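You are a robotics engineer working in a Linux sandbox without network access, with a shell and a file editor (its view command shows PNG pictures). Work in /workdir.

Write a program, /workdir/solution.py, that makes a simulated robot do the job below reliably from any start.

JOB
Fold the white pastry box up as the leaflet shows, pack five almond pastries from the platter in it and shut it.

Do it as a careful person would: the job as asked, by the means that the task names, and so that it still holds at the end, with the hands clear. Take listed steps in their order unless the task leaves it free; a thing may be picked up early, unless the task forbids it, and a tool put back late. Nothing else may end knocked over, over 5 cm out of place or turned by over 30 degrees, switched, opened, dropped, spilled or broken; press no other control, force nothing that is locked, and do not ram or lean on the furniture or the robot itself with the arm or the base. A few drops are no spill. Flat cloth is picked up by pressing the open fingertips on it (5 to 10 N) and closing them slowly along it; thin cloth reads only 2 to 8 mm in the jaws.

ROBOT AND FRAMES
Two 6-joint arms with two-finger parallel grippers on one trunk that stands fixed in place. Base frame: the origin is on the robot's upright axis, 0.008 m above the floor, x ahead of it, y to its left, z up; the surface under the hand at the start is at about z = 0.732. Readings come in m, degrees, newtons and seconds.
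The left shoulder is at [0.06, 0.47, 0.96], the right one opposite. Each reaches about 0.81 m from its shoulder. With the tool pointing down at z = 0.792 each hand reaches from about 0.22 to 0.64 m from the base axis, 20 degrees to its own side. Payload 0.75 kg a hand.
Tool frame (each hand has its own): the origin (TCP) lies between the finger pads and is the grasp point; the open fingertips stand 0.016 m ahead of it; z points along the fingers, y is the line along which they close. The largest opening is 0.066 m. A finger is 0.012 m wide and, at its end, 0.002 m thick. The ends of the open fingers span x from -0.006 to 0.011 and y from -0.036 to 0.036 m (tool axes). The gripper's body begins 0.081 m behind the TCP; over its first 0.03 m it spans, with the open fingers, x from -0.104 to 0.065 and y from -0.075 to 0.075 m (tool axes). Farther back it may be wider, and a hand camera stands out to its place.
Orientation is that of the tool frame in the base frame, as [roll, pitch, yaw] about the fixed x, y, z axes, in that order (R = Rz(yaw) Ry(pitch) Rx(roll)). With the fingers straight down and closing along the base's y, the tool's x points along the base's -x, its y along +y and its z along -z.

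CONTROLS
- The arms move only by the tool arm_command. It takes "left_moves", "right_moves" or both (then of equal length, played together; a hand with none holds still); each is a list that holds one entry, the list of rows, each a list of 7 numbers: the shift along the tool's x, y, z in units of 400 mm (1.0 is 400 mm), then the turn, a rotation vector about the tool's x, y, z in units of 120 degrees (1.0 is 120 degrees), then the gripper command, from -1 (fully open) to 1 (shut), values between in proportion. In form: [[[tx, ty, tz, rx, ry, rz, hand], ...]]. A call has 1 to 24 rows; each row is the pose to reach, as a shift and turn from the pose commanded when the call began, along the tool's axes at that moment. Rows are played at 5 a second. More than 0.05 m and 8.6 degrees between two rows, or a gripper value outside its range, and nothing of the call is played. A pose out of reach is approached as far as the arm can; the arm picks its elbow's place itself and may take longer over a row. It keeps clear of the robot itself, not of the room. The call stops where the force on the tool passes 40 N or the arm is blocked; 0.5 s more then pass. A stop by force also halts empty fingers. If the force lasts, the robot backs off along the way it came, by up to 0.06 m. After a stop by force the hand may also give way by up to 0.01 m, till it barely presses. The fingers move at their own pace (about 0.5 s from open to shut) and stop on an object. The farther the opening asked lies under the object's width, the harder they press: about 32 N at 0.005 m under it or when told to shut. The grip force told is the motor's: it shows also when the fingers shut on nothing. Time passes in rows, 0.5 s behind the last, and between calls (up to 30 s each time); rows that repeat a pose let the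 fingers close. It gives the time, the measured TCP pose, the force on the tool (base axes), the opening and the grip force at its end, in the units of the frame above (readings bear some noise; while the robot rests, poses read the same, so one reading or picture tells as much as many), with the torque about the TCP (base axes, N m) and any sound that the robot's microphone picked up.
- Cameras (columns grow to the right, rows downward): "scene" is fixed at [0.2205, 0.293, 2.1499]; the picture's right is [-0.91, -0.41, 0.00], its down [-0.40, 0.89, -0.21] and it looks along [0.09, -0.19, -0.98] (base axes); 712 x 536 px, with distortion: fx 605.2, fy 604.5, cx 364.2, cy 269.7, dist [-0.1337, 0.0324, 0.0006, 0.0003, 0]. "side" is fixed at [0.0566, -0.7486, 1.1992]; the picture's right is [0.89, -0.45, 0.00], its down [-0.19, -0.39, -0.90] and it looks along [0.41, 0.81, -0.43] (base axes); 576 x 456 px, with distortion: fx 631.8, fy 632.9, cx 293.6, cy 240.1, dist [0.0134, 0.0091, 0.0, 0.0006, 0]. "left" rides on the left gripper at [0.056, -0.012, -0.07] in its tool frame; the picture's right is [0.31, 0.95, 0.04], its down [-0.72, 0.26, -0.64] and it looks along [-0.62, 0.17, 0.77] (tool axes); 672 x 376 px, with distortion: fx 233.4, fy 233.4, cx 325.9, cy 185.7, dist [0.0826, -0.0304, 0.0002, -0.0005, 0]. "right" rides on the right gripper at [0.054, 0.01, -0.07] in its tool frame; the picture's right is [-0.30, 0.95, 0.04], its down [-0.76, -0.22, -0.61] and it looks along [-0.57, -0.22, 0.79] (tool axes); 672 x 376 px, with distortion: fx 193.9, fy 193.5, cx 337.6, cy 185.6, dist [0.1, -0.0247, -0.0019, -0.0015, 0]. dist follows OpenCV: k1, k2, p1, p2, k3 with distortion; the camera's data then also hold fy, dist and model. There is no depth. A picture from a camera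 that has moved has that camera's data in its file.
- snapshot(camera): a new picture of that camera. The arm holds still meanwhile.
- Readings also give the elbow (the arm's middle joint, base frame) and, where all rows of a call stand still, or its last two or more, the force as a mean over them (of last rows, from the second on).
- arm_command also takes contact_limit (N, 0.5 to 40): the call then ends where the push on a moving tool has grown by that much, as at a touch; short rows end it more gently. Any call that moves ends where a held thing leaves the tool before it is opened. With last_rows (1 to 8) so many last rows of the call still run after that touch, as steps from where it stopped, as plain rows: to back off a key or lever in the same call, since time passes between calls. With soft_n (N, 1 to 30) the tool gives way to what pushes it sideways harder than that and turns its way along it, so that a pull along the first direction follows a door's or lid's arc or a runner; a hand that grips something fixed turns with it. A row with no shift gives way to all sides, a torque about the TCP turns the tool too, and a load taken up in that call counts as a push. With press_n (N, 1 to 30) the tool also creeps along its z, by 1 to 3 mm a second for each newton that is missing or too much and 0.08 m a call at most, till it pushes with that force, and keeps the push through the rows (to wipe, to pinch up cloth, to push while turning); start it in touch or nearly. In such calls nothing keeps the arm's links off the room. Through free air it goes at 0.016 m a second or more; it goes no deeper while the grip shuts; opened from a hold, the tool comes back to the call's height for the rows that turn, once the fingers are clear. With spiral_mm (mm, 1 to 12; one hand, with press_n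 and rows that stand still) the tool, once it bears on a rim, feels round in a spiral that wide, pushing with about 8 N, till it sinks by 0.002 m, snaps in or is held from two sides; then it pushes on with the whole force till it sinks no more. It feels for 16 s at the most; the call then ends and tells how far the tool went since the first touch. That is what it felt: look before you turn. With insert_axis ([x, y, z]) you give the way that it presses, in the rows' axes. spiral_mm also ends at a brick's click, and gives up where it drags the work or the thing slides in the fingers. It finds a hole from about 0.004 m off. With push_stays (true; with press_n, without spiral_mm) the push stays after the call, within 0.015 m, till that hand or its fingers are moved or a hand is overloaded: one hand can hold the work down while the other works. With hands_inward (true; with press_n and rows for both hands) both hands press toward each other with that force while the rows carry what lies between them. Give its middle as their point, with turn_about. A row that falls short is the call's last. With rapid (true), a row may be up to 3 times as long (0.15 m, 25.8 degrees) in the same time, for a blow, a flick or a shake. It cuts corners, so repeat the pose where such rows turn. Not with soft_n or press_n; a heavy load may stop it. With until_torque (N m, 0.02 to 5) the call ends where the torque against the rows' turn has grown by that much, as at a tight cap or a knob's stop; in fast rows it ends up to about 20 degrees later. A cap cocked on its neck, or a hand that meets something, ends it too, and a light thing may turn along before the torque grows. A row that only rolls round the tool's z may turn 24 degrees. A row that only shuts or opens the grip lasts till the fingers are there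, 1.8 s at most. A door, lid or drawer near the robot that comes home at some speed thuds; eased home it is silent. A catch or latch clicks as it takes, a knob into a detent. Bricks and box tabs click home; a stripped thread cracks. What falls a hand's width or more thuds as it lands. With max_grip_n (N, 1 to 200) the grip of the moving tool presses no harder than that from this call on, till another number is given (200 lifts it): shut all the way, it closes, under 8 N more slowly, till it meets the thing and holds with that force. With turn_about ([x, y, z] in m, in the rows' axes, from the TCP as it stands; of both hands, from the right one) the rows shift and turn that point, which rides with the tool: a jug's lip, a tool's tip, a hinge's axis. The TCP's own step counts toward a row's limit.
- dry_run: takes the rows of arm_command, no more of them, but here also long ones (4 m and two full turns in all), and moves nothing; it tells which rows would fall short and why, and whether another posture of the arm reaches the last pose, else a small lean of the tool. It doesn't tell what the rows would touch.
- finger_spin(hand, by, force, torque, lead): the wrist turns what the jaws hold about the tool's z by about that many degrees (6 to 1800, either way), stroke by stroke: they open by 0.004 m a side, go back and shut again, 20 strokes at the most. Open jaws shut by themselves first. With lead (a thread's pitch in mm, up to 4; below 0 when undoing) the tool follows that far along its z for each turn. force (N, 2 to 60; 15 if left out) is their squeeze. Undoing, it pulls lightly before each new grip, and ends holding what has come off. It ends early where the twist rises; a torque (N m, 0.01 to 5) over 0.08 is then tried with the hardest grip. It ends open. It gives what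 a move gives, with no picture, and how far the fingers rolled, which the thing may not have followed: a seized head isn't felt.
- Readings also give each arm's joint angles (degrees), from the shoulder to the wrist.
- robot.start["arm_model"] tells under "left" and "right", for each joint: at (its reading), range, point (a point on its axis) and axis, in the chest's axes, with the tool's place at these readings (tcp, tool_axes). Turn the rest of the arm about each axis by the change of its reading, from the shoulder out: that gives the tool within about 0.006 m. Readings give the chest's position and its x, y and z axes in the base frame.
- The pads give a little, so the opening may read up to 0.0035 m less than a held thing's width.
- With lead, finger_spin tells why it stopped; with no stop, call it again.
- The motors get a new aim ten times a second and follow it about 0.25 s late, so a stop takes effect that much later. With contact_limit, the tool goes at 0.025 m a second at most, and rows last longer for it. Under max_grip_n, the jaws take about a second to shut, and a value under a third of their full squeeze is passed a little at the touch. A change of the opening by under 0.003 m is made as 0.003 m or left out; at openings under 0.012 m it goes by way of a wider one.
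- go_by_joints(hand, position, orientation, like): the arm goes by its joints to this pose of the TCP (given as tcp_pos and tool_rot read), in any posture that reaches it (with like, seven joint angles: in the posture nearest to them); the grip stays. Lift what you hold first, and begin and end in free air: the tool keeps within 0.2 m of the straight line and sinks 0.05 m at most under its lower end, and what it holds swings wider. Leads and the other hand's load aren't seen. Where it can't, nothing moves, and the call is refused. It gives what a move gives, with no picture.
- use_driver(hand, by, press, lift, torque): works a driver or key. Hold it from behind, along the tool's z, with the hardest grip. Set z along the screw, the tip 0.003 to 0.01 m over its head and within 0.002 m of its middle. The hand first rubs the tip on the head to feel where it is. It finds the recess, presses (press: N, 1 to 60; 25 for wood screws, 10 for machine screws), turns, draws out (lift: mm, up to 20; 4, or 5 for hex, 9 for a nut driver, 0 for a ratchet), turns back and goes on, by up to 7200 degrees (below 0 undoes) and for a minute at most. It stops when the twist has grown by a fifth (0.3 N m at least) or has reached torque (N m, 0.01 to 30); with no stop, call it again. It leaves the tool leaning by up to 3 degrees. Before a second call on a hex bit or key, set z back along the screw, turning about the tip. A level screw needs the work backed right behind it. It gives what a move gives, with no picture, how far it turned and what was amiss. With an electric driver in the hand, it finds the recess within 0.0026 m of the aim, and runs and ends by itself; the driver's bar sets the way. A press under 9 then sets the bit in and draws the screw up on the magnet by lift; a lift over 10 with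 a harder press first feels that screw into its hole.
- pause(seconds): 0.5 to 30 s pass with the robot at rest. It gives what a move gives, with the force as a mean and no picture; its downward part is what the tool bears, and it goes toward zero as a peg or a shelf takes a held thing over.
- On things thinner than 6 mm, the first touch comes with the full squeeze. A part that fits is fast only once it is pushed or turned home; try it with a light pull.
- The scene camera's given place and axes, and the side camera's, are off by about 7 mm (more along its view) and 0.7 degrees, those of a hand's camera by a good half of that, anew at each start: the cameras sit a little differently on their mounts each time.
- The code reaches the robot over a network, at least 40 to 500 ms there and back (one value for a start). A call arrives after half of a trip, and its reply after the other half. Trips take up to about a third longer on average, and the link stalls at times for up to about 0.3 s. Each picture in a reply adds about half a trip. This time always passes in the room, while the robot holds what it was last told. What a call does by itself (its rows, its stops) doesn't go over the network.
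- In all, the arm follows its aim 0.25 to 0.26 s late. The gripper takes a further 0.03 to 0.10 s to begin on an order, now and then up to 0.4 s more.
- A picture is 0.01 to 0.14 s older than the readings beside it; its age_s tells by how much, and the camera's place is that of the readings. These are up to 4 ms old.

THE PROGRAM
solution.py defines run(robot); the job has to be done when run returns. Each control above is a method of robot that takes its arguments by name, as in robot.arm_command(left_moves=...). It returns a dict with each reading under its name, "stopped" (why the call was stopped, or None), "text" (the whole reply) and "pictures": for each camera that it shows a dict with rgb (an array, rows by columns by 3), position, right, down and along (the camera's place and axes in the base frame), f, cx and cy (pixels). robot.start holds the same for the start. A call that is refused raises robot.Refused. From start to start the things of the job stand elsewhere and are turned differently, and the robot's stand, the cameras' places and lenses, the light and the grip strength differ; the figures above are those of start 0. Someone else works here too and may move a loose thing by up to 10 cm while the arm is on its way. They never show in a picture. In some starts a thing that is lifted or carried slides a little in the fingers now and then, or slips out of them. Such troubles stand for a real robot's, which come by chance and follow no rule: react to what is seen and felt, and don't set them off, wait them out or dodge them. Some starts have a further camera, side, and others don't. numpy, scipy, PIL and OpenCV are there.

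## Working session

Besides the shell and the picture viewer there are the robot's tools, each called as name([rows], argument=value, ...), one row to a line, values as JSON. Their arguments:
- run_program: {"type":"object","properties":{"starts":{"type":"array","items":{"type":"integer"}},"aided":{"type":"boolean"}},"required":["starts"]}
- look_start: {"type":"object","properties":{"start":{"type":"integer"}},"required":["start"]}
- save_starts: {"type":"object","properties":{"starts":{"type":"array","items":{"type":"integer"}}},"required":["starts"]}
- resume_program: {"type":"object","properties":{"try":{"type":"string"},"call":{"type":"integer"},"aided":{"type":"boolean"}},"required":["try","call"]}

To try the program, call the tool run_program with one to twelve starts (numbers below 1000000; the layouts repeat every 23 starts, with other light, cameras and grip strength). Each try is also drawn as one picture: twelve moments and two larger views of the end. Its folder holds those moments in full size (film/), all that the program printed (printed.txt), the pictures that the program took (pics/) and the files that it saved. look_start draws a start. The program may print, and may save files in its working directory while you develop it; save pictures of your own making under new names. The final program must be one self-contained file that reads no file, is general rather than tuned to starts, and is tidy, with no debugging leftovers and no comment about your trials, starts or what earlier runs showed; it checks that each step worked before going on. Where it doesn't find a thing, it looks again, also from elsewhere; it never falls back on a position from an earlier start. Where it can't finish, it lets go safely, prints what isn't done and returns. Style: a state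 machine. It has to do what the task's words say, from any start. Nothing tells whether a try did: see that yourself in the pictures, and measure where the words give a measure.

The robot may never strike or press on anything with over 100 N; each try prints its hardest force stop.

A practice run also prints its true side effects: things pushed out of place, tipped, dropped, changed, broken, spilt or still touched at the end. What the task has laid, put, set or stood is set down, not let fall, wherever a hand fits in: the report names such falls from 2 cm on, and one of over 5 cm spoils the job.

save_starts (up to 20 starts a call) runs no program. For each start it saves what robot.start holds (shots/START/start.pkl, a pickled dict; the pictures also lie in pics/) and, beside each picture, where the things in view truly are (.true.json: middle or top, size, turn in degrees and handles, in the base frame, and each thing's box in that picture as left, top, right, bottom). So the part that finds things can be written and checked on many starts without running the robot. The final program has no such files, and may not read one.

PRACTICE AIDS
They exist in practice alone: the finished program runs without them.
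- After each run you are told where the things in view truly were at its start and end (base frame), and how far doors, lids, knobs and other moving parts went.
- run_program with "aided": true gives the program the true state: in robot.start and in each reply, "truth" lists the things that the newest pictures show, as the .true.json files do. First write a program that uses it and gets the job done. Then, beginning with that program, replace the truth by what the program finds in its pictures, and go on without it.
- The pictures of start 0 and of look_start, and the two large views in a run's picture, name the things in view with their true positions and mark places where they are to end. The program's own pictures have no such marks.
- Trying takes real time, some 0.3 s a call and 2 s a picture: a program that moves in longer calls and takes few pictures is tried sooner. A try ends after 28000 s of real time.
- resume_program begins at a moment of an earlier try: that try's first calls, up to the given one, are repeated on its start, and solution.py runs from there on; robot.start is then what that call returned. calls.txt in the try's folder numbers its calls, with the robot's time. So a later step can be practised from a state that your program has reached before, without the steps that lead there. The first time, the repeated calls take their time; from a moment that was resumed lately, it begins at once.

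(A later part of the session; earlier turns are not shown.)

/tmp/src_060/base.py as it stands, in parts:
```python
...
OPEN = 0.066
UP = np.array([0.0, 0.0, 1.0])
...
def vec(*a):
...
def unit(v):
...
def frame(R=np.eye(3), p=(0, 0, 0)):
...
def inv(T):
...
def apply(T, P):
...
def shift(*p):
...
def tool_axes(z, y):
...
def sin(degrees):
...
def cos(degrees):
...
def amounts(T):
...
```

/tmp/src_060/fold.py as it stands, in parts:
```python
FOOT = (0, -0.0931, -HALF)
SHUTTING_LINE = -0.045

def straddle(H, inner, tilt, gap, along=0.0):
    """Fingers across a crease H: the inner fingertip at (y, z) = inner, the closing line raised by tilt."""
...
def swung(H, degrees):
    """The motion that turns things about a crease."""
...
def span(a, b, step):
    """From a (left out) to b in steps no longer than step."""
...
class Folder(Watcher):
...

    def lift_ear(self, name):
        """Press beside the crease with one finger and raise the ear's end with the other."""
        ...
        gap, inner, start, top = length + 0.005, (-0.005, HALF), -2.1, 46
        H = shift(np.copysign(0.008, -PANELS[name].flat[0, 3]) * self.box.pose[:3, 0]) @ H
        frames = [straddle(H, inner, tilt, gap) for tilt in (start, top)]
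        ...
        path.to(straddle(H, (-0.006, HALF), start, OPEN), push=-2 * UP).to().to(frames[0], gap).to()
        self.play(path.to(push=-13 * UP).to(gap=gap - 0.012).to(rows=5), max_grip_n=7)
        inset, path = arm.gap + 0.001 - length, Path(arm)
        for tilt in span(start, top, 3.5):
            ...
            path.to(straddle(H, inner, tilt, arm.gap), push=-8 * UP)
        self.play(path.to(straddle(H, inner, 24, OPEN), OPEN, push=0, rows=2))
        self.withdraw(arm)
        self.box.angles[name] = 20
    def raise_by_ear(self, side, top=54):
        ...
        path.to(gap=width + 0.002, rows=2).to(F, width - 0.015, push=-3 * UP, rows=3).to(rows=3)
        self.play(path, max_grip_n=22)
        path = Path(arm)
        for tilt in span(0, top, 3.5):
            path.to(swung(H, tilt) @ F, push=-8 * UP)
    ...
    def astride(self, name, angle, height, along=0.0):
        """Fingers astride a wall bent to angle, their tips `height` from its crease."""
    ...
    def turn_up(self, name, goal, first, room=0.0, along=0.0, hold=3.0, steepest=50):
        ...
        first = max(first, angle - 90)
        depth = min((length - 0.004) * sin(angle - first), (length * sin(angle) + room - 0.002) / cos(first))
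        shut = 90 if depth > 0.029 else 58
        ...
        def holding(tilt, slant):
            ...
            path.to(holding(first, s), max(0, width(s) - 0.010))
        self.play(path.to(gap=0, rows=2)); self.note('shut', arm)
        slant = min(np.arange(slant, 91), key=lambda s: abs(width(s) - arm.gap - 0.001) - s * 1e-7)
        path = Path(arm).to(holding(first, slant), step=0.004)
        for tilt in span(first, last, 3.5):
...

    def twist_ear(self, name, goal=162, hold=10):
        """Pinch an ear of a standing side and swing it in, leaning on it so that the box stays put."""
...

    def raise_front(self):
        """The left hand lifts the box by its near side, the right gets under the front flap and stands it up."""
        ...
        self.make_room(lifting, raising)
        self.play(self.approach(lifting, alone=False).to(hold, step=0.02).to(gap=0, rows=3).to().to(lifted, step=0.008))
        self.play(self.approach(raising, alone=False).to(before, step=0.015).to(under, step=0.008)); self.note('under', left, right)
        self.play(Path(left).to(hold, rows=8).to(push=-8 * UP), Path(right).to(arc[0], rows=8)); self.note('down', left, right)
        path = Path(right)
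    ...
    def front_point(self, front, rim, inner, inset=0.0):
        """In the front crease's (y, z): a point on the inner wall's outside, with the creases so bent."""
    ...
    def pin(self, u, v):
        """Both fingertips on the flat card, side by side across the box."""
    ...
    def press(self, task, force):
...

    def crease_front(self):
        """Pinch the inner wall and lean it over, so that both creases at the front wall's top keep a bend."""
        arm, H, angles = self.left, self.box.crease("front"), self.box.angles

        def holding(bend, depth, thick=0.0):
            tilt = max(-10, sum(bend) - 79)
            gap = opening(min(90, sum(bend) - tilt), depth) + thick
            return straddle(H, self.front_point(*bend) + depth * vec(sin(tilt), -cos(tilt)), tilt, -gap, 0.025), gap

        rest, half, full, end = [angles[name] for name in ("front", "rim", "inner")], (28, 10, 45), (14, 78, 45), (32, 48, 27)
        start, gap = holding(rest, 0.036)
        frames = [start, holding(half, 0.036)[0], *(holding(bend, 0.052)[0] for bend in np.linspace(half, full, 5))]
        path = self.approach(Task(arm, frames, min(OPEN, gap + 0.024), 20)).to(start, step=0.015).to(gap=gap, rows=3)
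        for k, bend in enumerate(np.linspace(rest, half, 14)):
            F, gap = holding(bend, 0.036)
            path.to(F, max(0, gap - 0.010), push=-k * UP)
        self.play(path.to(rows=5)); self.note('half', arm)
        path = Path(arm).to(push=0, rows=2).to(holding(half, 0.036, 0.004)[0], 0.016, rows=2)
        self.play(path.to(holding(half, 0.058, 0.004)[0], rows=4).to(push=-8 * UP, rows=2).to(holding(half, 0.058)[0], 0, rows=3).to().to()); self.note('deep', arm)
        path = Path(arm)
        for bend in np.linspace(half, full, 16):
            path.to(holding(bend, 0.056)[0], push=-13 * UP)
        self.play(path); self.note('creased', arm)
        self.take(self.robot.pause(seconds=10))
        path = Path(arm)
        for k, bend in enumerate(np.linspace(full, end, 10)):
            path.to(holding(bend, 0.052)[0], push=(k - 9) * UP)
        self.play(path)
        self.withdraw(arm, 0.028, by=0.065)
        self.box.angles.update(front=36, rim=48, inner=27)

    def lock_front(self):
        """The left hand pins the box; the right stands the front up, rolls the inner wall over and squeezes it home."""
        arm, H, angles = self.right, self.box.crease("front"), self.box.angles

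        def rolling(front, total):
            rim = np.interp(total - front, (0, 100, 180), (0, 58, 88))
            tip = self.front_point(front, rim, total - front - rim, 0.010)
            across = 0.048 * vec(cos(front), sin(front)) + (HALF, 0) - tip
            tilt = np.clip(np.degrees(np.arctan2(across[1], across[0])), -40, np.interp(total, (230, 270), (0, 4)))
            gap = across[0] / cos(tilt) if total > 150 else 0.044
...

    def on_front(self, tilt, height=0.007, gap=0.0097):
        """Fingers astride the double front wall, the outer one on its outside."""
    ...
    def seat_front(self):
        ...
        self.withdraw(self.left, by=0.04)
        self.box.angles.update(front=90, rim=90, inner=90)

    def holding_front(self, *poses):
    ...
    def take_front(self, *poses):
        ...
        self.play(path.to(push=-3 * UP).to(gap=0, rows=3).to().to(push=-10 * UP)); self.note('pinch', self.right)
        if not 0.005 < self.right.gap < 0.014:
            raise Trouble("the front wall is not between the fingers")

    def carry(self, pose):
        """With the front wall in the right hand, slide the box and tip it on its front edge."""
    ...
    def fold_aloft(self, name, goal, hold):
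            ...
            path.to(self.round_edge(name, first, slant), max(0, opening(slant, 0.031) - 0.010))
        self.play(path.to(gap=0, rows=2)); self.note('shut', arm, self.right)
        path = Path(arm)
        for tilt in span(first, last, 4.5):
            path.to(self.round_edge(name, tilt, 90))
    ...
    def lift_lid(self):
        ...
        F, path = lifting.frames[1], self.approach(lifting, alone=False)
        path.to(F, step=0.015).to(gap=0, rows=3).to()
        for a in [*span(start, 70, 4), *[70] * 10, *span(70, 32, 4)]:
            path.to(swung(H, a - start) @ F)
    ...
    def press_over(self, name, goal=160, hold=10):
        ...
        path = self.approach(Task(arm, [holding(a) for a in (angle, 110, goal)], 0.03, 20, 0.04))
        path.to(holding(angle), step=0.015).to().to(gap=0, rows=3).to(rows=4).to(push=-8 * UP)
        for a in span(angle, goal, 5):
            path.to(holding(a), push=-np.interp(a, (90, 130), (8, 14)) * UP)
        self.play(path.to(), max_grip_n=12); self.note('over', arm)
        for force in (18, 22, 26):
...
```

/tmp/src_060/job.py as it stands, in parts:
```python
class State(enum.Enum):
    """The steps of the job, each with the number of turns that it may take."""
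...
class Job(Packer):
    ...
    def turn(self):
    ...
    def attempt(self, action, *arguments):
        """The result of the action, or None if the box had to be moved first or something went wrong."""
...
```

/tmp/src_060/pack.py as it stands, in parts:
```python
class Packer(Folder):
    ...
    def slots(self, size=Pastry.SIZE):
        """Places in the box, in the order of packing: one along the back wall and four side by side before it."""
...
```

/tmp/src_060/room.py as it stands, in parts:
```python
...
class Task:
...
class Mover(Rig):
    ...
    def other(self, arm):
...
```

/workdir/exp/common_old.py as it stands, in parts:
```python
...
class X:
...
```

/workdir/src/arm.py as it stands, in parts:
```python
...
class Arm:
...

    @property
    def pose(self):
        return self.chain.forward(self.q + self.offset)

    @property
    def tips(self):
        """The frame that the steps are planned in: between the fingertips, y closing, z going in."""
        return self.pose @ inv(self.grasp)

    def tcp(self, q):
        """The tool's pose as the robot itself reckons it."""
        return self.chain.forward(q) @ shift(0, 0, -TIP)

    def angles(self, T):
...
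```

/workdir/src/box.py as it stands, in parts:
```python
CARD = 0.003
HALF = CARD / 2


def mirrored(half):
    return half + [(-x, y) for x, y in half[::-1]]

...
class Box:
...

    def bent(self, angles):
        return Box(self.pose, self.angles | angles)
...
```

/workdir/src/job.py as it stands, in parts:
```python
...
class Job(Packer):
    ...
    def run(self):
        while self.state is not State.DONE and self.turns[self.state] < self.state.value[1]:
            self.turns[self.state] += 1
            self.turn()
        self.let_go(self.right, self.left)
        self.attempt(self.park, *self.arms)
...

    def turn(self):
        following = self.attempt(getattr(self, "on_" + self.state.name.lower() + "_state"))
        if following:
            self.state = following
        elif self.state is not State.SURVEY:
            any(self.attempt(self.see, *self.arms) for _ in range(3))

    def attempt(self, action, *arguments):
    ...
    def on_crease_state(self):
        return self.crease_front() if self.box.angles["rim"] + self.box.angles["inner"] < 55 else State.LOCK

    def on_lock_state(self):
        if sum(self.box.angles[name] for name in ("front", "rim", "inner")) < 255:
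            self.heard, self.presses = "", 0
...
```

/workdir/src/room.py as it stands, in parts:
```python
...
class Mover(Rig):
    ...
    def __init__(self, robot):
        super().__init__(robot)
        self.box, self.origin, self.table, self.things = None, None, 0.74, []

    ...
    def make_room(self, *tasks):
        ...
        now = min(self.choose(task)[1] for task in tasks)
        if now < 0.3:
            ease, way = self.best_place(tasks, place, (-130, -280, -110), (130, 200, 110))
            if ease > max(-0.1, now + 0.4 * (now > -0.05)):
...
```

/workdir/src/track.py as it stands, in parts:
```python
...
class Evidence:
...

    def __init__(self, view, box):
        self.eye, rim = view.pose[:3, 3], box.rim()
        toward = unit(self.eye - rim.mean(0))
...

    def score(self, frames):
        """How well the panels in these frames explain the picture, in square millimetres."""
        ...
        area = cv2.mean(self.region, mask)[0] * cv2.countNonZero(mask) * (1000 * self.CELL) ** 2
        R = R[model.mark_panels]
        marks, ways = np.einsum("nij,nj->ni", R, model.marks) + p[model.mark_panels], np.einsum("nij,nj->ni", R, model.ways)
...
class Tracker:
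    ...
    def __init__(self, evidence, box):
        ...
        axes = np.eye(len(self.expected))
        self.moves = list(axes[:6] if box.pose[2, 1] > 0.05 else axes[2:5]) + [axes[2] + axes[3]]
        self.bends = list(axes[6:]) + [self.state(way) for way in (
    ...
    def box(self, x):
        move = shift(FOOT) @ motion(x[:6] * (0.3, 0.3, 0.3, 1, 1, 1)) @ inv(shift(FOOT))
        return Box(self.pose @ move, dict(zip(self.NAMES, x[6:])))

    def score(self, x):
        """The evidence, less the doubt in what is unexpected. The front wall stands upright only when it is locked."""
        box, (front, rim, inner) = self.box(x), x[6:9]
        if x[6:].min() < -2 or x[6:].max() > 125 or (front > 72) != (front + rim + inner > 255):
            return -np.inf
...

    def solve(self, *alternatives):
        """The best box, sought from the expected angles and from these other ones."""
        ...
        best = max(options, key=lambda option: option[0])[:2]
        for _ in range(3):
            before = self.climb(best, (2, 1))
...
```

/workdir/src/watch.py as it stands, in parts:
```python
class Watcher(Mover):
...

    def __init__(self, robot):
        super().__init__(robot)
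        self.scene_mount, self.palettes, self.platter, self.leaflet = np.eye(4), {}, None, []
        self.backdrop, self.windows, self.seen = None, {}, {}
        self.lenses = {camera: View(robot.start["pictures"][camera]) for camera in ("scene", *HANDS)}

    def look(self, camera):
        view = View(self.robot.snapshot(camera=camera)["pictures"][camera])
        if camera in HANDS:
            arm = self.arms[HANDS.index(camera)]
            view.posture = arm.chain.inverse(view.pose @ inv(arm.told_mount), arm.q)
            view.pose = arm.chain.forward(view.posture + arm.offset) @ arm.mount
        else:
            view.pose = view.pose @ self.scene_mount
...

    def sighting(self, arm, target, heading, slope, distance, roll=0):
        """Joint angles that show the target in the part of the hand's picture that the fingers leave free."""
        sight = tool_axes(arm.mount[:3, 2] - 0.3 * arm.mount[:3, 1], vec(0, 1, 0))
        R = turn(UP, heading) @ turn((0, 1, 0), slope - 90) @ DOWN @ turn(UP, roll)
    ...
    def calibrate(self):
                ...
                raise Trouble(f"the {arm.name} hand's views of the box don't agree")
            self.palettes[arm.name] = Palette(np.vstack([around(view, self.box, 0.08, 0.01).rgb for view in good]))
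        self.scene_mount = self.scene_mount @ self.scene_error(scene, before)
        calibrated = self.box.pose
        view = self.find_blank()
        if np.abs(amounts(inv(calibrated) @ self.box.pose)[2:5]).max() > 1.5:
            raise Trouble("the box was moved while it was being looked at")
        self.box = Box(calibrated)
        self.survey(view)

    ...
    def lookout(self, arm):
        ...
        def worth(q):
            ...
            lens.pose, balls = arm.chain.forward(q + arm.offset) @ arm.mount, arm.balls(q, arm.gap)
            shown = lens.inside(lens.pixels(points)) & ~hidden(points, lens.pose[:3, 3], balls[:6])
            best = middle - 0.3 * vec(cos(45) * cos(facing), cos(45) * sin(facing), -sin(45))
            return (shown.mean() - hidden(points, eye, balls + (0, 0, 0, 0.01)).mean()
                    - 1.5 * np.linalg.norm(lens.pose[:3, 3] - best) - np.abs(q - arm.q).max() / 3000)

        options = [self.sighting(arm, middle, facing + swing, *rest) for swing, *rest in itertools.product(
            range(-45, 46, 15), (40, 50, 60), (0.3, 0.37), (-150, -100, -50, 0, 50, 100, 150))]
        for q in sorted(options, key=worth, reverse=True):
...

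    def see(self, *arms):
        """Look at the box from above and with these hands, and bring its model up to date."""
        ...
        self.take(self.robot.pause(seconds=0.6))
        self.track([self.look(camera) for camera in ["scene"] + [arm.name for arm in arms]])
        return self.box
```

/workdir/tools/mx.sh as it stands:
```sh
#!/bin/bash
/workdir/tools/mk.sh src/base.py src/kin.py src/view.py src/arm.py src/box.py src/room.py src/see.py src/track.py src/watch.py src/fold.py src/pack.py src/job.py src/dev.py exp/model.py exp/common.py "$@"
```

View /tmp/m.png

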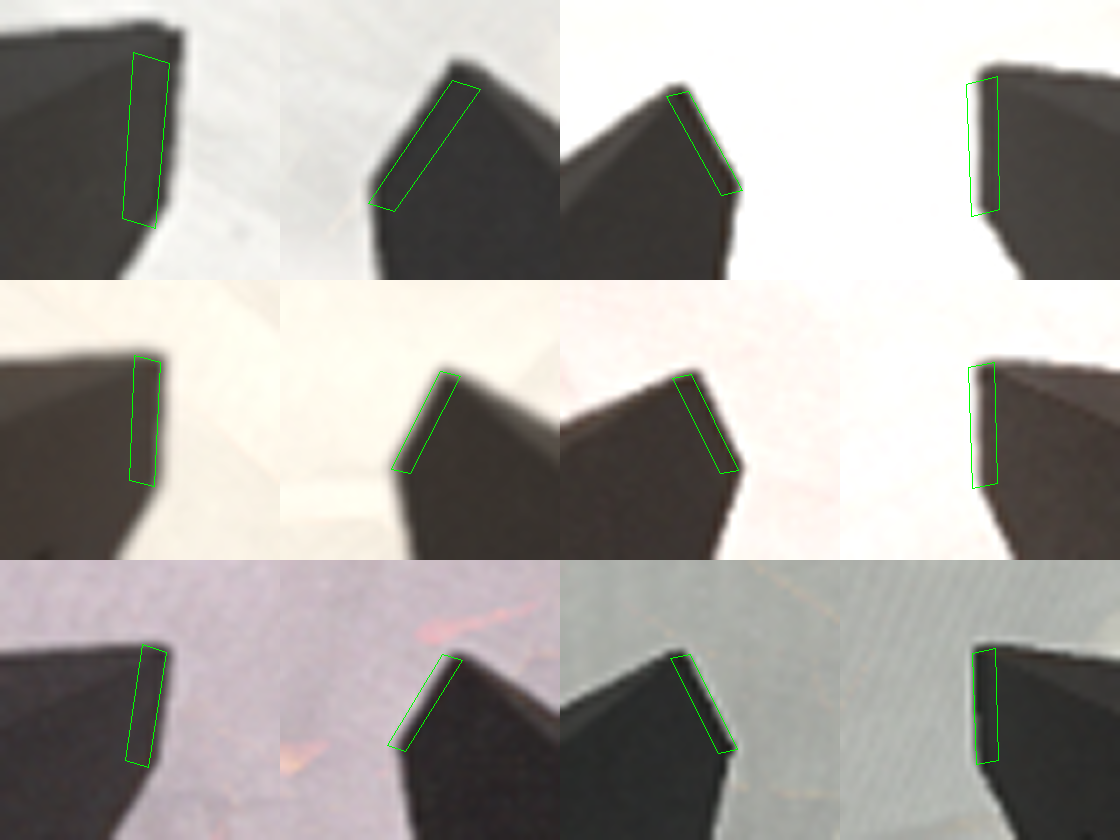

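```bash
cd /workdir && python3 - <<'E'
exec(open('tools/ed.py').read())
f='src/fold.py'
sub(f,'FOOT = (0, -0.0931, -HALF)\n','\n\n')
sub('src/box.py','HALF = CARD / 2\n','HALF = CARD / 2\nFOOT = (0, -0.0931, -HALF)\nLOCKED = {"front": 90, "rim": 90, "inner": 90, "near front ear": 90, "far front ear": 90}\nSPRUNG = {"front": 52, "rim": 53, "inner": 57}\n')
sub('src/box.py','''    def bent(self, angles):''','''    @property
    def locked(self):
        return self.angles["front"] + self.angles["rim"] + self.angles["inner"] > 255

    @property
    def tipped(self):
        return self.pose[2, 1] > 0.05

    @property
    def standing_sides(self):
        return [name for name in ("near side", "far side") if self.angles[name] > 55]

    def bent(self, angles):''')
cut(f,'    def lift_ear','        H = shift(np.copysign','''    def __init__(self, robot):
        super().__init__(robot)
        self.lifts = collections.defaultdict(lambda: itertools.cycle(((-2.1, 7), (-3.0, 8), (-2.5, 10), (-1.5, 7))))

    def check_grip(self, arm, name, least=0.0008, most=0.008):
        if not least < arm.gap < most:
            raise Trouble(f"the {name} is not between the fingers")

    def lift_ear(self, name):
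        """Press beside the crease with one finger and raise the ear's end with the other, a little differently each time."""
        arm, H, length = self.left, self.box.crease(name), PANELS[name].length
        gap, inner, top, (start, squeeze) = length + 0.005, (-0.005, HALF), 46, next(self.lifts[name])
''')
sub(f,'''.to(rows=5), max_grip_n=7)
''','''.to(rows=5), max_grip_n=squeeze); self.note('caught', arm)
        self.check_grip(arm, name, length - 0.005, OPEN)
''')
sub(f,'''OPEN, push=0, rows=2))
        self.withdraw(arm)''','''OPEN, push=0, rows=2), max_grip_n=200)
        self.withdraw(arm)''')
sub(f,'''        self.play(path, max_grip_n=22)
''','''        self.play(path, max_grip_n=22)
        self.check_grip(arm, side + " back ear", 0.037, 0.05)
''')
sub(f,'depth = min((length - 0.004) * sin(angle - first),','depth = min(0.036, (length - 0.004) * sin(angle - first),')
sub(f,'''self.note('shut', arm)
''','''self.note('shut', arm)
        self.check_grip(arm, name, most=0.03)
''')
cut(f,'    def twist_ear','    def raise_front','''    def twist_ear(self, name, goal=158, hold=10):
        """The right hand pins the flat front flap; the left pinches an ear of a standing side and swings it in."""
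        arm, H, angle = self.left, self.box.crease(name), self.box.angles[name]
        up = np.copysign(1, H[2, 0])
        F = H @ frame(tool_axes((-up, 0, 0), UP), (0.004 * up, 0.034, 0))
        pinning = Task(self.right, [self.pin(0.05 if name == "near front ear" else -0.05, -0.175)], 0.05, (30, 40, 50), 0.04)
        twisting = Task(arm, [swung(H, a) @ F for a in (angle, max(angle, 65), goal)], 0.025, 20, 0.04, partner=pinning)
        self.make_room(pinning, twisting)
        self.press(pinning, 15)
        self.play(self.approach(twisting, alone=False).to(twisting.frames[1], step=0.015).to(gap=0, rows=3).to())
        self.check_grip(arm, name)
        path = Path(arm).to(push=-5 * UP)
        for a in span(angle, goal, 7):
            path.to(swung(H, a) @ F)
        self.play(path); self.note('twisted', arm, self.right)
        self.take(self.robot.pause(seconds=hold))
        path = Path(arm)
        for a in span(goal, 0.55 * goal, 7):
            path.to(swung(H, a) @ F)
        self.play(path)
        self.withdraw(arm, 0.022, by=0.04)
        self.withdraw(self.right)
        self.box.angles[name] = 0.53 * goal

    def drag(self, *poses):
        """Move the box through these poses: by a side wall or, while it is flat, with the fingertips on its floor."""
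        self.drags += 1
        moves = [pose @ inv(self.box.pose) for pose in (self.box.pose, *poses)]
        self.tow(moves) if self.box.standing_sides else self.slide(moves)
        self.box.pose = poses[-1]

    def slide(self, moves):
        starts = [straddle(self.box.pose, (v - 0.03, HALF), 0, 0.06, u) for u, v in ((0, 0.05), (-0.05, 0.05), (0.05, 0.05))]
        options = [Task(self.left, [move @ start for move in moves], 0.06, 30, 0.07, False) for start in starts]
        task = max(options, key=lambda task: self.choose(task)[0] - 0.05 * options.index(task))
        self.press(task, 10)
        path = Path(self.left)
        for A, B in zip(task.frames[1:], task.frames[2:]):
            path.to(push=6 * unit(B[:3, 3] - A[:3, 3] - 1e-4 * UP) - 10 * UP).to(B, step=0.008)
        self.play(path.to()); self.note('dragged', self.left)
        self.withdraw(self.left, by=0.07)

    def tow(self, moves):
        arm, box, options = self.left, self.box, []
        for name in box.standing_sides:
            along = apply(inv(box.crease(name)) @ box.pose, (0, 0.045 if box.angles["back"] < 15 else -0.04, 0))[0]
            start = self.astride(name, box.angles[name], 0.032, along)
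            options.append(Task(arm, [move @ start for move in moves], 0.03, 20, 0.05, False))
        task = max(options, key=lambda task: self.choose(task)[0])
        self.play(self.approach(task, alone=False).to(task.frames[1], step=0.015).to(gap=0, rows=3).to())
        self.check_grip(arm, "side wall")
        path = Path(arm)
        for F in task.frames[1:]:
            path.to(shift(0.007 * UP) @ F, step=0.01, degrees=2.5, rows=2)
        self.play(path.to(task.frames[-1], rows=2)); self.note('towed', arm)
        self.withdraw(arm, 0.025, by=0.05)

''')
sub(f,'''        self.play(self.approach(lifting, alone=False).to(hold, step=0.02).to(gap=0, rows=3).to().to(lifted, step=0.008))
''','''        self.play(self.approach(lifting, alone=False).to(hold, step=0.02).to(gap=0, rows=3).to().to(lifted, step=0.008))
        self.check_grip(left, "near side")
''')
cut(f,'    def crease_front','    def on_front(','''    def crease_front(self):
        """Press one fingertip on the front wall, close to its top, and bend the inner wall over it with the other finger."""
        arm, H, angles = self.left, self.box.crease("front"), self.box.angles

        def bending(front, rim, inner):
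            tip = 0.046 * vec(cos(front), sin(front)) + HALF * vec(-sin(front), cos(front))
            y, z = self.front_point(front, rim, inner) - tip
            tilt = max(-10, np.degrees(np.arctan2(z, y)) - 75)
            gap = y * cos(tilt) + z * sin(tilt) - 0.096 * (z * cos(tilt) - y * sin(tilt))
            return straddle(H, tip, tilt, gap, 0.025), gap

        rest, full, end = vec(*(angles[name] for name in SPRUNG)), (20, 85, 20), (32, 48, 10)
        taut = np.maximum(rest * (0, 1, 1), (24, 14, 12))
        start, gap = bending(*rest)
        frames = [start, *(bending(*bend)[0] for bend in np.linspace(taut, full, 5))]
        path = self.approach(Task(arm, frames, min(OPEN, gap + 0.02), 20, 0.07)).to(start, step=0.015).to(gap=gap, rows=3)
        for t in span(0, 1, 0.1):
            F, gap = bending(*(rest + t * (taut - rest)))
            path.to(F, gap - 0.003 * t, -12 * t * UP)
        self.play(path); self.note('taut', arm)
        path = Path(arm)
        for bend in np.linspace(taut, full, 22):
            F, gap = bending(*bend)
            path.to(F, gap - 0.005, -16 * UP)
        self.play(path); self.note('creased', arm)
        self.take(self.robot.pause(seconds=10))
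        path = Path(arm)
        for k, bend in enumerate(np.linspace(full, end, 10)):
            F, gap = bending(*bend)
            path.to(F, gap - 0.0005 * (9 - k), 1.5 * (k - 9) * UP)
        self.play(path)
        self.withdraw(arm, 0.034, by=0.07)
        angles.update(zip(SPRUNG, end))

    def rolling(self, front, total, height, off=0.0):
        """One fingertip near the inner wall's edge and one `height` up the front wall's outside: the frame and the gap."""
        rim = np.interp(total - front, (0, 58, 105, 180), (0, 48, 82, 76))
        tip = self.front_point(front, rim, total - front - rim, 0.008)
        y, z = height * vec(cos(front), sin(front)) + (HALF + off, 0) - tip
        tilt = np.degrees(np.arctan2(z, y))
        tilt, gap = (tilt, min(OPEN, np.hypot(y, z))) if tilt > -48 else (-48, 0.054)
        return straddle(self.box.crease("front"), tip, tilt, gap), gap

    def lock_front(self):
        """The left hand pins the box; the right stands the front up, rolls the inner wall over and squeezes it home."""
        arm, angles = self.right, self.box.angles
        front, hook = angles["front"], angles["rim"] + angles["inner"]
        totals = np.maximum.accumulate(np.minimum(185, (front + hook, 72 + hook, 88 + hook, 165)))
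        stages = np.c_[(front, max(front, 60), 85, 86), totals, (0.041, 0.041, 0.041, 0.025)]
        frames = [self.rolling(*stage)[0] for stage in [*stages, *((90, total, 0.012) for total in (190, 230, 270))]]
        before = shift(-0.018 * self.box.pose[:3, 1]) @ frames[0]
        pinning = Task(self.left, [self.pin(0, 0.045)], 0.04, (-35,), 0.06)
        task = Task(arm, [before, *frames, self.on_front(6)], 0.05, 30, 0.03, partner=pinning)
        self.make_room(pinning, task)
        self.press(pinning, 18)
        path = self.approach(task, alone=False).to(before, self.rolling(*stages[0])[1], step=0.012).to(frames[0], step=0.008)
        for a, b in zip(stages, stages[1:]):
            for stage in np.linspace(a, b, int(np.abs(b - a).max() / 4) + 3)[1:]:
                path.to(*self.rolling(*stage))
        self.play(path); self.note('stood', arm)
        total = self.roll_over(totals[-1])
        latched = total > 245 and self.latch()
        path = Path(arm).to(push=0)
        for total in span(min(total, 265), 150, 6):
            path.to(*self.rolling(90, total, np.interp(total, (165, 190), (0.025, 0.013)), 0.003))
        self.play(path); self.note('released', arm)
        self.withdraw(arm, by=0.05)
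        self.withdraw(self.left, by=0.08)
        angles.update(LOCKED if latched else SPRUNG)

    def roll_over(self, total):
        """Press and then squeeze the inner wall round, step by step as it gives way; tells how far it has turned."""
        arm, H, force = self.right, self.box.crease("front"), 10
        for _ in range(20):
            goal = min(270, total + 9)
            F, gap = self.rolling(np.interp(goal, (195, 220), (86, 90)), goal, np.interp(goal, (165, 190), (0.025, 0.012)))
            gap = min(gap, arm.gap) - np.interp(total, (185, 205), (0, 0.009)) if total > 185 else gap + 0.003
            self.play(Path(arm).to(F, max(0, gap), -3 * H[:3, 1] - force * UP, rows=3).to())
            if total > 200:
                now = min(range(180, 271), key=lambda a: abs(self.rolling(90, a, 0.012)[1] - arm.gap))
            else:
                y, z = apply(inv(H) @ arm.tips, (0, -arm.gap / 2, 0))[1:] - (-0.001, 0.052)
                now = np.degrees(np.arctan2(z, y)) % 360 + 2
            self.note(f'{force} N {now:.0f}', arm)
            force = min(24, force + 4) if now < total + 4 else max(8, force - 5)
            total = max(now, 165)
            if total > 259 or total > 245 and force > 19:
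                break
        return total

    def latch(self):
        """Squeeze the double wall and rock the fingers, which works the tabs over the floor and into their slots."""
        arm = self.right
        for height in (0.012, 0.012, 0.006, 0.006):
            if arm.tips[2, 3] > self.box.pose[2, 3] + height + 0.003 and height < 0.01:
                self.play(Path(arm).to(self.on_front(0, height, 0.03), 0.03, push=-8 * UP, rows=4).to(rows=3)); self.note('low', arm)
            self.play(Path(arm).to(self.on_front(-4, height), 0, -8 * UP, rows=4).to(self.on_front(-14, height), rows=3).to(rows=2)); self.note('squeezed', arm)
            self.play(Path(arm).to(self.on_front(8, height - 0.002), push=-20 * UP, rows=8).to(rows=4)); self.note('home', arm)
            if "click" in self.heard:
                break
        return arm.gap < 0.0115

''')
sub(f,'''        self.box.angles.update(front=90, rim=90, inner=90)
''','')
cut(f,'        if not 0.005 < self.right.gap < 0.014:','    def carry','''        self.check_grip(self.right, "front wall", 0.005, 0.014)

''')
sub(f,'''self.note('shut', arm, self.right)
''','''self.note('shut', arm, self.right)
        self.check_grip(arm, name, most=0.02)
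''')
sub(f,'''        path.to(F, step=0.015).to(gap=0, rows=3).to()
        for a in [*span(start''','''        self.play(path.to(F, step=0.015).to(gap=0, rows=3).to())
        self.check_grip(arm, "wing")
        path = Path(arm)
        for a in [*span(start''')
sub(f,'''        path.to(holding(angle), step=0.015).to().to(gap=0, rows=3).to(rows=4).to(push=-8 * UP)
''','''        self.play(path.to(holding(angle), step=0.015).to().to(gap=0, rows=3).to(rows=4), max_grip_n=12)
        self.check_grip(arm, name)
        path = Path(arm).to(push=-8 * UP)
''')
sub(f,"self.play(path.to(), max_grip_n=12); self.note('over', arm)","self.play(path.to()); self.note('over', arm)")

f='src/room.py'
sub(f,'self.box, self.origin, self.table, self.things = None, None, 0.74, []','self.box, self.origin, self.table, self.things, self.drags = None, None, 0.74, [], 0')
sub(f,'''        if now < 0.3:
            ease, way = self.best_place(tasks, place, (-130, -280, -110), (130, 200, 110))''','''        if now < (0.3 if self.drags < 2 else -0.1):
            swing = 110 * bool(self.box.standing_sides)
            ease, way = self.best_place(tasks, place, (-130, -280, -swing), (130, 200, swing))''')

f='src/job.py'
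sub(f,'''        following = self.attempt(getattr(self, "on_" + self.state.name.lower() + "_state"))
''','''        drags = self.drags
        following = self.attempt(getattr(self, "on_" + self.state.name.lower() + "_state"))
        self.drags *= self.drags > drags
''')
sub(f,'''        while self.state is not State.DONE and self.turns[self.state] < self.state.value[1]:
            self.turns[self.state] += 1
            self.turn()
''','''        while self.state is not State.DONE and self.turns[self.state] < self.state.value[1] and self.turn():
            self.turns[self.state] += 1
''')
sub(f,'''    def turn(self):
''','''    def turn(self):
        """One turn of the present state, and a look at what came of it; tells whether the job can go on."""
''')
sub(f,'''        if following:
            self.state = following
        elif self.state is not State.SURVEY:
            any(self.attempt(self.see, *self.arms) for _ in range(3))
''','''        self.state = following or self.state
        return following or self.state is State.SURVEY or any(self.attempt(look) for look in (self.watch, self.search, self.search))
''')
sub(f,'''["inner"] < 55 else''','''["inner"] < 42 else''')
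sub(f,'''if sum(self.box.angles[name] for name in ("front", "rim", "inner")) < 255:''','if not self.box.locked:')

f='src/watch.py'
sub(f,'''0.08, 0.01).rgb for view in good]))
''','''0.08, 0.01).rgb for view in good]))
            lit = self.palettes[arm.name].bright(np.max([view.rgb for view in good], 0)) > 0.5
            self.windows[arm.name] = cv2.blur(np.pad(lit[3:-3, 3:-3], 3).astype(np.float32), (15, 15))
''')
sub(f,'''        self.box = Box(calibrated)
''','''        self.box, self.seen = Box(calibrated), Box(calibrated)
''')
sub(f,'self.backdrop, self.windows, self.seen = None, {}, {}','self.backdrop, self.windows, self.seen = None, {}, None')
sub(f,"shown = lens.inside(lens.pixels(points)) & ~hidden(points, lens.pose[:3, 3], balls[:6])","shown = sample(self.windows[arm.name], lens.pixels(points)) * ~hidden(points, lens.pose[:3, 3], beside)")
sub(f,"(40, 50, 60), (0.3, 0.37), (-150, -100, -50, 0, 50, 100, 150))]","(38, 48, 58), (0.3, 0.37), (-160, -50, -20, 0, 20, 50, 160))]")
sub(f,"arm.mount[:3, 2] - 0.3 * arm.mount[:3, 1]","arm.mount[:3, 2] - lift * arm.mount[:3, 1]")
sub(f,"distance, roll=0):","distance, roll, lift=0.3):")
sub(f,"facing + swing, *rest)","facing + swing, *rest, 0.45)")
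sub(f,"return (shown.mean() - hidden","return (1.5 * shown.mean() - hidden")
cut(f,'    def see(self',None,'''    def see(self, *arms, reach=0.14):
        """Look at the box from above and with these hands, and bring its model up to date."""
        for arm in arms:
            self.lookout(arm)
        self.play(*(Path(arm).to(arm.tips, OPEN, rows=2).to(rows=2) for arm in arms), max_grip_n=200)
        self.track([self.look(camera) for camera in ["scene"] + [arm.name for arm in arms]], reach)

    def watch(self):
        self.see(*self.arms)
        return True

    def search(self):
        """Look for the box farther afield, at first with the arms out of the way."""
        self.let_go(*self.arms)
        self.park(*self.arms)
        self.box = search_box(self.look("scene"), self.resting(), 0.3, range(-60, 61, 4))
        return self.watch()

    def resting(self):
        """The box set down on the table."""
        pose = frame(tool_axes(UP, self.box.pose[:3, 1]), (*self.box.pose[:2, 3], self.table + HALF))
        return Box(pose, self.box.angles)

    def track(self, views, reach):
        """Fit the box to the views: as it is expected, as it was last seen, or with its front sprung open."""
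        held = self.box.tipped and self.right.gap < 0.015
        boxes = [self.box if held else self.resting()]
        for angles in [self.seen.angles] + ([SPRUNG, LOCKED] if self.seen.angles["rim"] > 20 else []):
            if all(max(abs(box.angles[name] - angles[name]) for name in angles) > 20 for box in boxes):
                boxes.append(boxes[0].bent(angles))
        if not held:
            boxes = [search_box(views[0], box, reach, range(-30, 31, 3)) for box in boxes]
        evidence = [Evidence(view, boxes) for view in views]
        box = Tracker(evidence, boxes[0]).solve(boxes)
        self.misfit = evidence[0].misfit(box)
        if evidence[0].misfit(box) > 0.08:
            raise Trouble("the box doesn't look as it should")
        self.box, self.seen = box, box.bent({})

    def approach(self, task, alone=True):
        """Bring the hand to its task, and make sure that the box has stayed where it was."""
        path = super().approach(task, alone)
        if not self.engaged(self.other(task.arm)):
            self.confirm()
        return path

    def confirm(self):
        view = self.look("scene")
        found = search_box(view, self.box, 0.12, range(-18, 19, 3))
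        evidence = Evidence(view, [self.box, found])
        if evidence.score(found.frames()) > evidence.score(self.box.frames()) + 1200:
            raise Trouble("the box has been moved")
''')
sub(f,'def see(self, *arms, reach=0.14):','def see(self, *arms):'); sub(f,'for arm in arms]], reach)','for arm in arms]])'); sub(f,'def track(self, views, reach):','def track(self, views):'); sub(f,'box, reach, range(-30','box, 0.14, range(-30')

f='src/track.py'
sub(f,'''    def __init__(self, view, box):
        self.eye, rim = view.pose[:3, 3], box.rim()''','''    def __init__(self, view, boxes):
        self.eye, box, rim = view.pose[:3, 3], boxes[0], np.vstack([box.rim() for box in boxes])''')
cut(f,'    def score(self, frames):','        R = R[model.mark_panels]','''    def cover(self, frames):
        """The mask of the panels in these frames."""
        model, R, p = MODEL_MARKS, frames[:, :3, :3], frames[:, :3, 3]
        faces = p + HALF * R[:, :, 2] * np.sign(((self.eye - p) * R[:, :, 2]).sum(1))[:, None]
        corners = np.einsum("nij,nj->ni", R[model.corner_panels], model.corners) + faces[model.corner_panels]
        mask = np.zeros(self.region.shape, np.uint8)
        for face in np.split(np.round(16 * self.chart.cells(corners)).astype(np.int32), model.splits):
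            cv2.fillPoly(mask, [face], 1, shift=4)
        return mask

    def misfit(self, box):
        """The wood seen within the box's outline and the card seen outside it, as a share of the card within."""
        mask = self.cover(box.frames()) > 0
        return ((self.region[mask] < -0.5).sum() + (self.region[~mask] > 0.5).sum() + 300) / ((self.region[mask] > 0.5).sum() + 1)

    def score(self, frames):
        """How well the panels in these frames explain the picture, in square millimetres."""
        model, chart, mask = MODEL_MARKS, self.chart, self.cover(frames)
        R, p = frames[:, :3, :3], frames[:, :3, 3]
        area = cv2.mean(self.region, mask)[0] * cv2.countNonZero(mask) * (1000 * self.CELL) ** 2
''')
sub(f,'box.pose[2, 1] > 0.05','box.tipped')
sub(f,'''        return Box(self.pose @ move, dict(zip(self.NAMES, x[6:])))
''','''        box = Box(self.pose @ move, dict(zip(self.NAMES, x[6:])))
        return box.bent(LOCKED) if box.locked else box
''')
sub(f,'''        box, (front, rim, inner) = self.box(x), x[6:9]
        if x[6:].min() < -2 or x[6:].max() > 125 or (front > 72) != (front + rim + inner > 255):''','''        box = self.box(x)
        if x[6:].min() < -2 or x[6:].max() > 125 or box.angles["front"] > 72 and not box.locked:''')
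cut(f,'    def solve(self','        for _ in range(3):','''    def solve(self, starts):
        """The best box, sought from each of these."""
        options = []
        for box in starts:
            x = self.state(box.angles)
            x[:6] = amounts(inv(self.pose @ shift(FOOT)) @ box.pose @ shift(FOOT)) / (0.3, 0.3, 0.3, 1, 1, 1)
            best = self.scan((self.score(x), x), self.moves, np.arange(-9, 10, 1.5))
            options.append(self.climb(self.scan(best, self.bends, np.arange(-24, 25, 3)), (3, 2, 1.5)))
        best = max(options, key=lambda option: option[0])
''')
E
ls runs/059_start2/pics | tr '\n' ' ' | cut -c1-600; python3 - <<'E'
exec(open('/workdir/tools/lib.py').read())
rows=[];row=[]
for i in range(12):
    s=start(i); v=View(s['pictures']['scene']); ps=[t for t in truth(i) if t['name']=='almond pastry']
    c=v.pixels(np.mean([t['centre'] for t in ps],0)[None])[0].astype(int); im=np.asarray(s['pictures']['scene']['rgb'])[c[1]-80:c[1]+80,c[0]-80:c[0]+80,::-1]
    row.append(cv2.resize(im,None,fx=2.2,fy=2.2,interpolation=cv2.INTER_CUBIC)); print(i,len(ps),ps[0]['size'],end='; ')
cv2.imwrite('/tmp/m.png',np.vstack([np.hstack(row[k:k+4]) for k in (0,4,8)]))
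E
```

```text
459_scene.json 459_scene.png 460_left.json 460_left.png 461_right.json 461_right.png 465_scene.json 465_scene.png 469_scene.json 469_scene.png 470_scene.json 470_scene.png 476_right.json 476_right.png 480_right.json 480_right.png 482_right.json 482_right.png 485_scene.json 485_scene.png 486_scene.json 486_scene.png 492_right.json 492_right.png 496_right.json 496_right.png 498_right.json 498_right.png 501_scene.json 501_scene.png 502_scene.json 502_scene.png 508_right.json 508_right.png 512_right.json 512_right.png 514_right.json 514_right.png 517_scene.json 517_scene.png 518_scene.json 518_sce
0 5 [0.092, 0.032, 0.025]; 1 5 [0.1, 0.035, 0.025]; 2 5 [0.1, 0.035, 0.023]; 3 5 [0.102, 0.036, 0.025]; 4 5 [0.106, 0.037, 0.023]; 5 5 [0.096, 0.033, 0.025]; 6 5 [0.102, 0.035, 0.022]; 7 5 [0.095, 0.033, 0.024]; 8 5 [0.095, 0.033, 0.022]; 9 5 [0.096, 0.033, 0.025]; 10 5 [0.096, 0.033, 0.025]; 11 5 [0.097, 0.034, 0.023]; 
```

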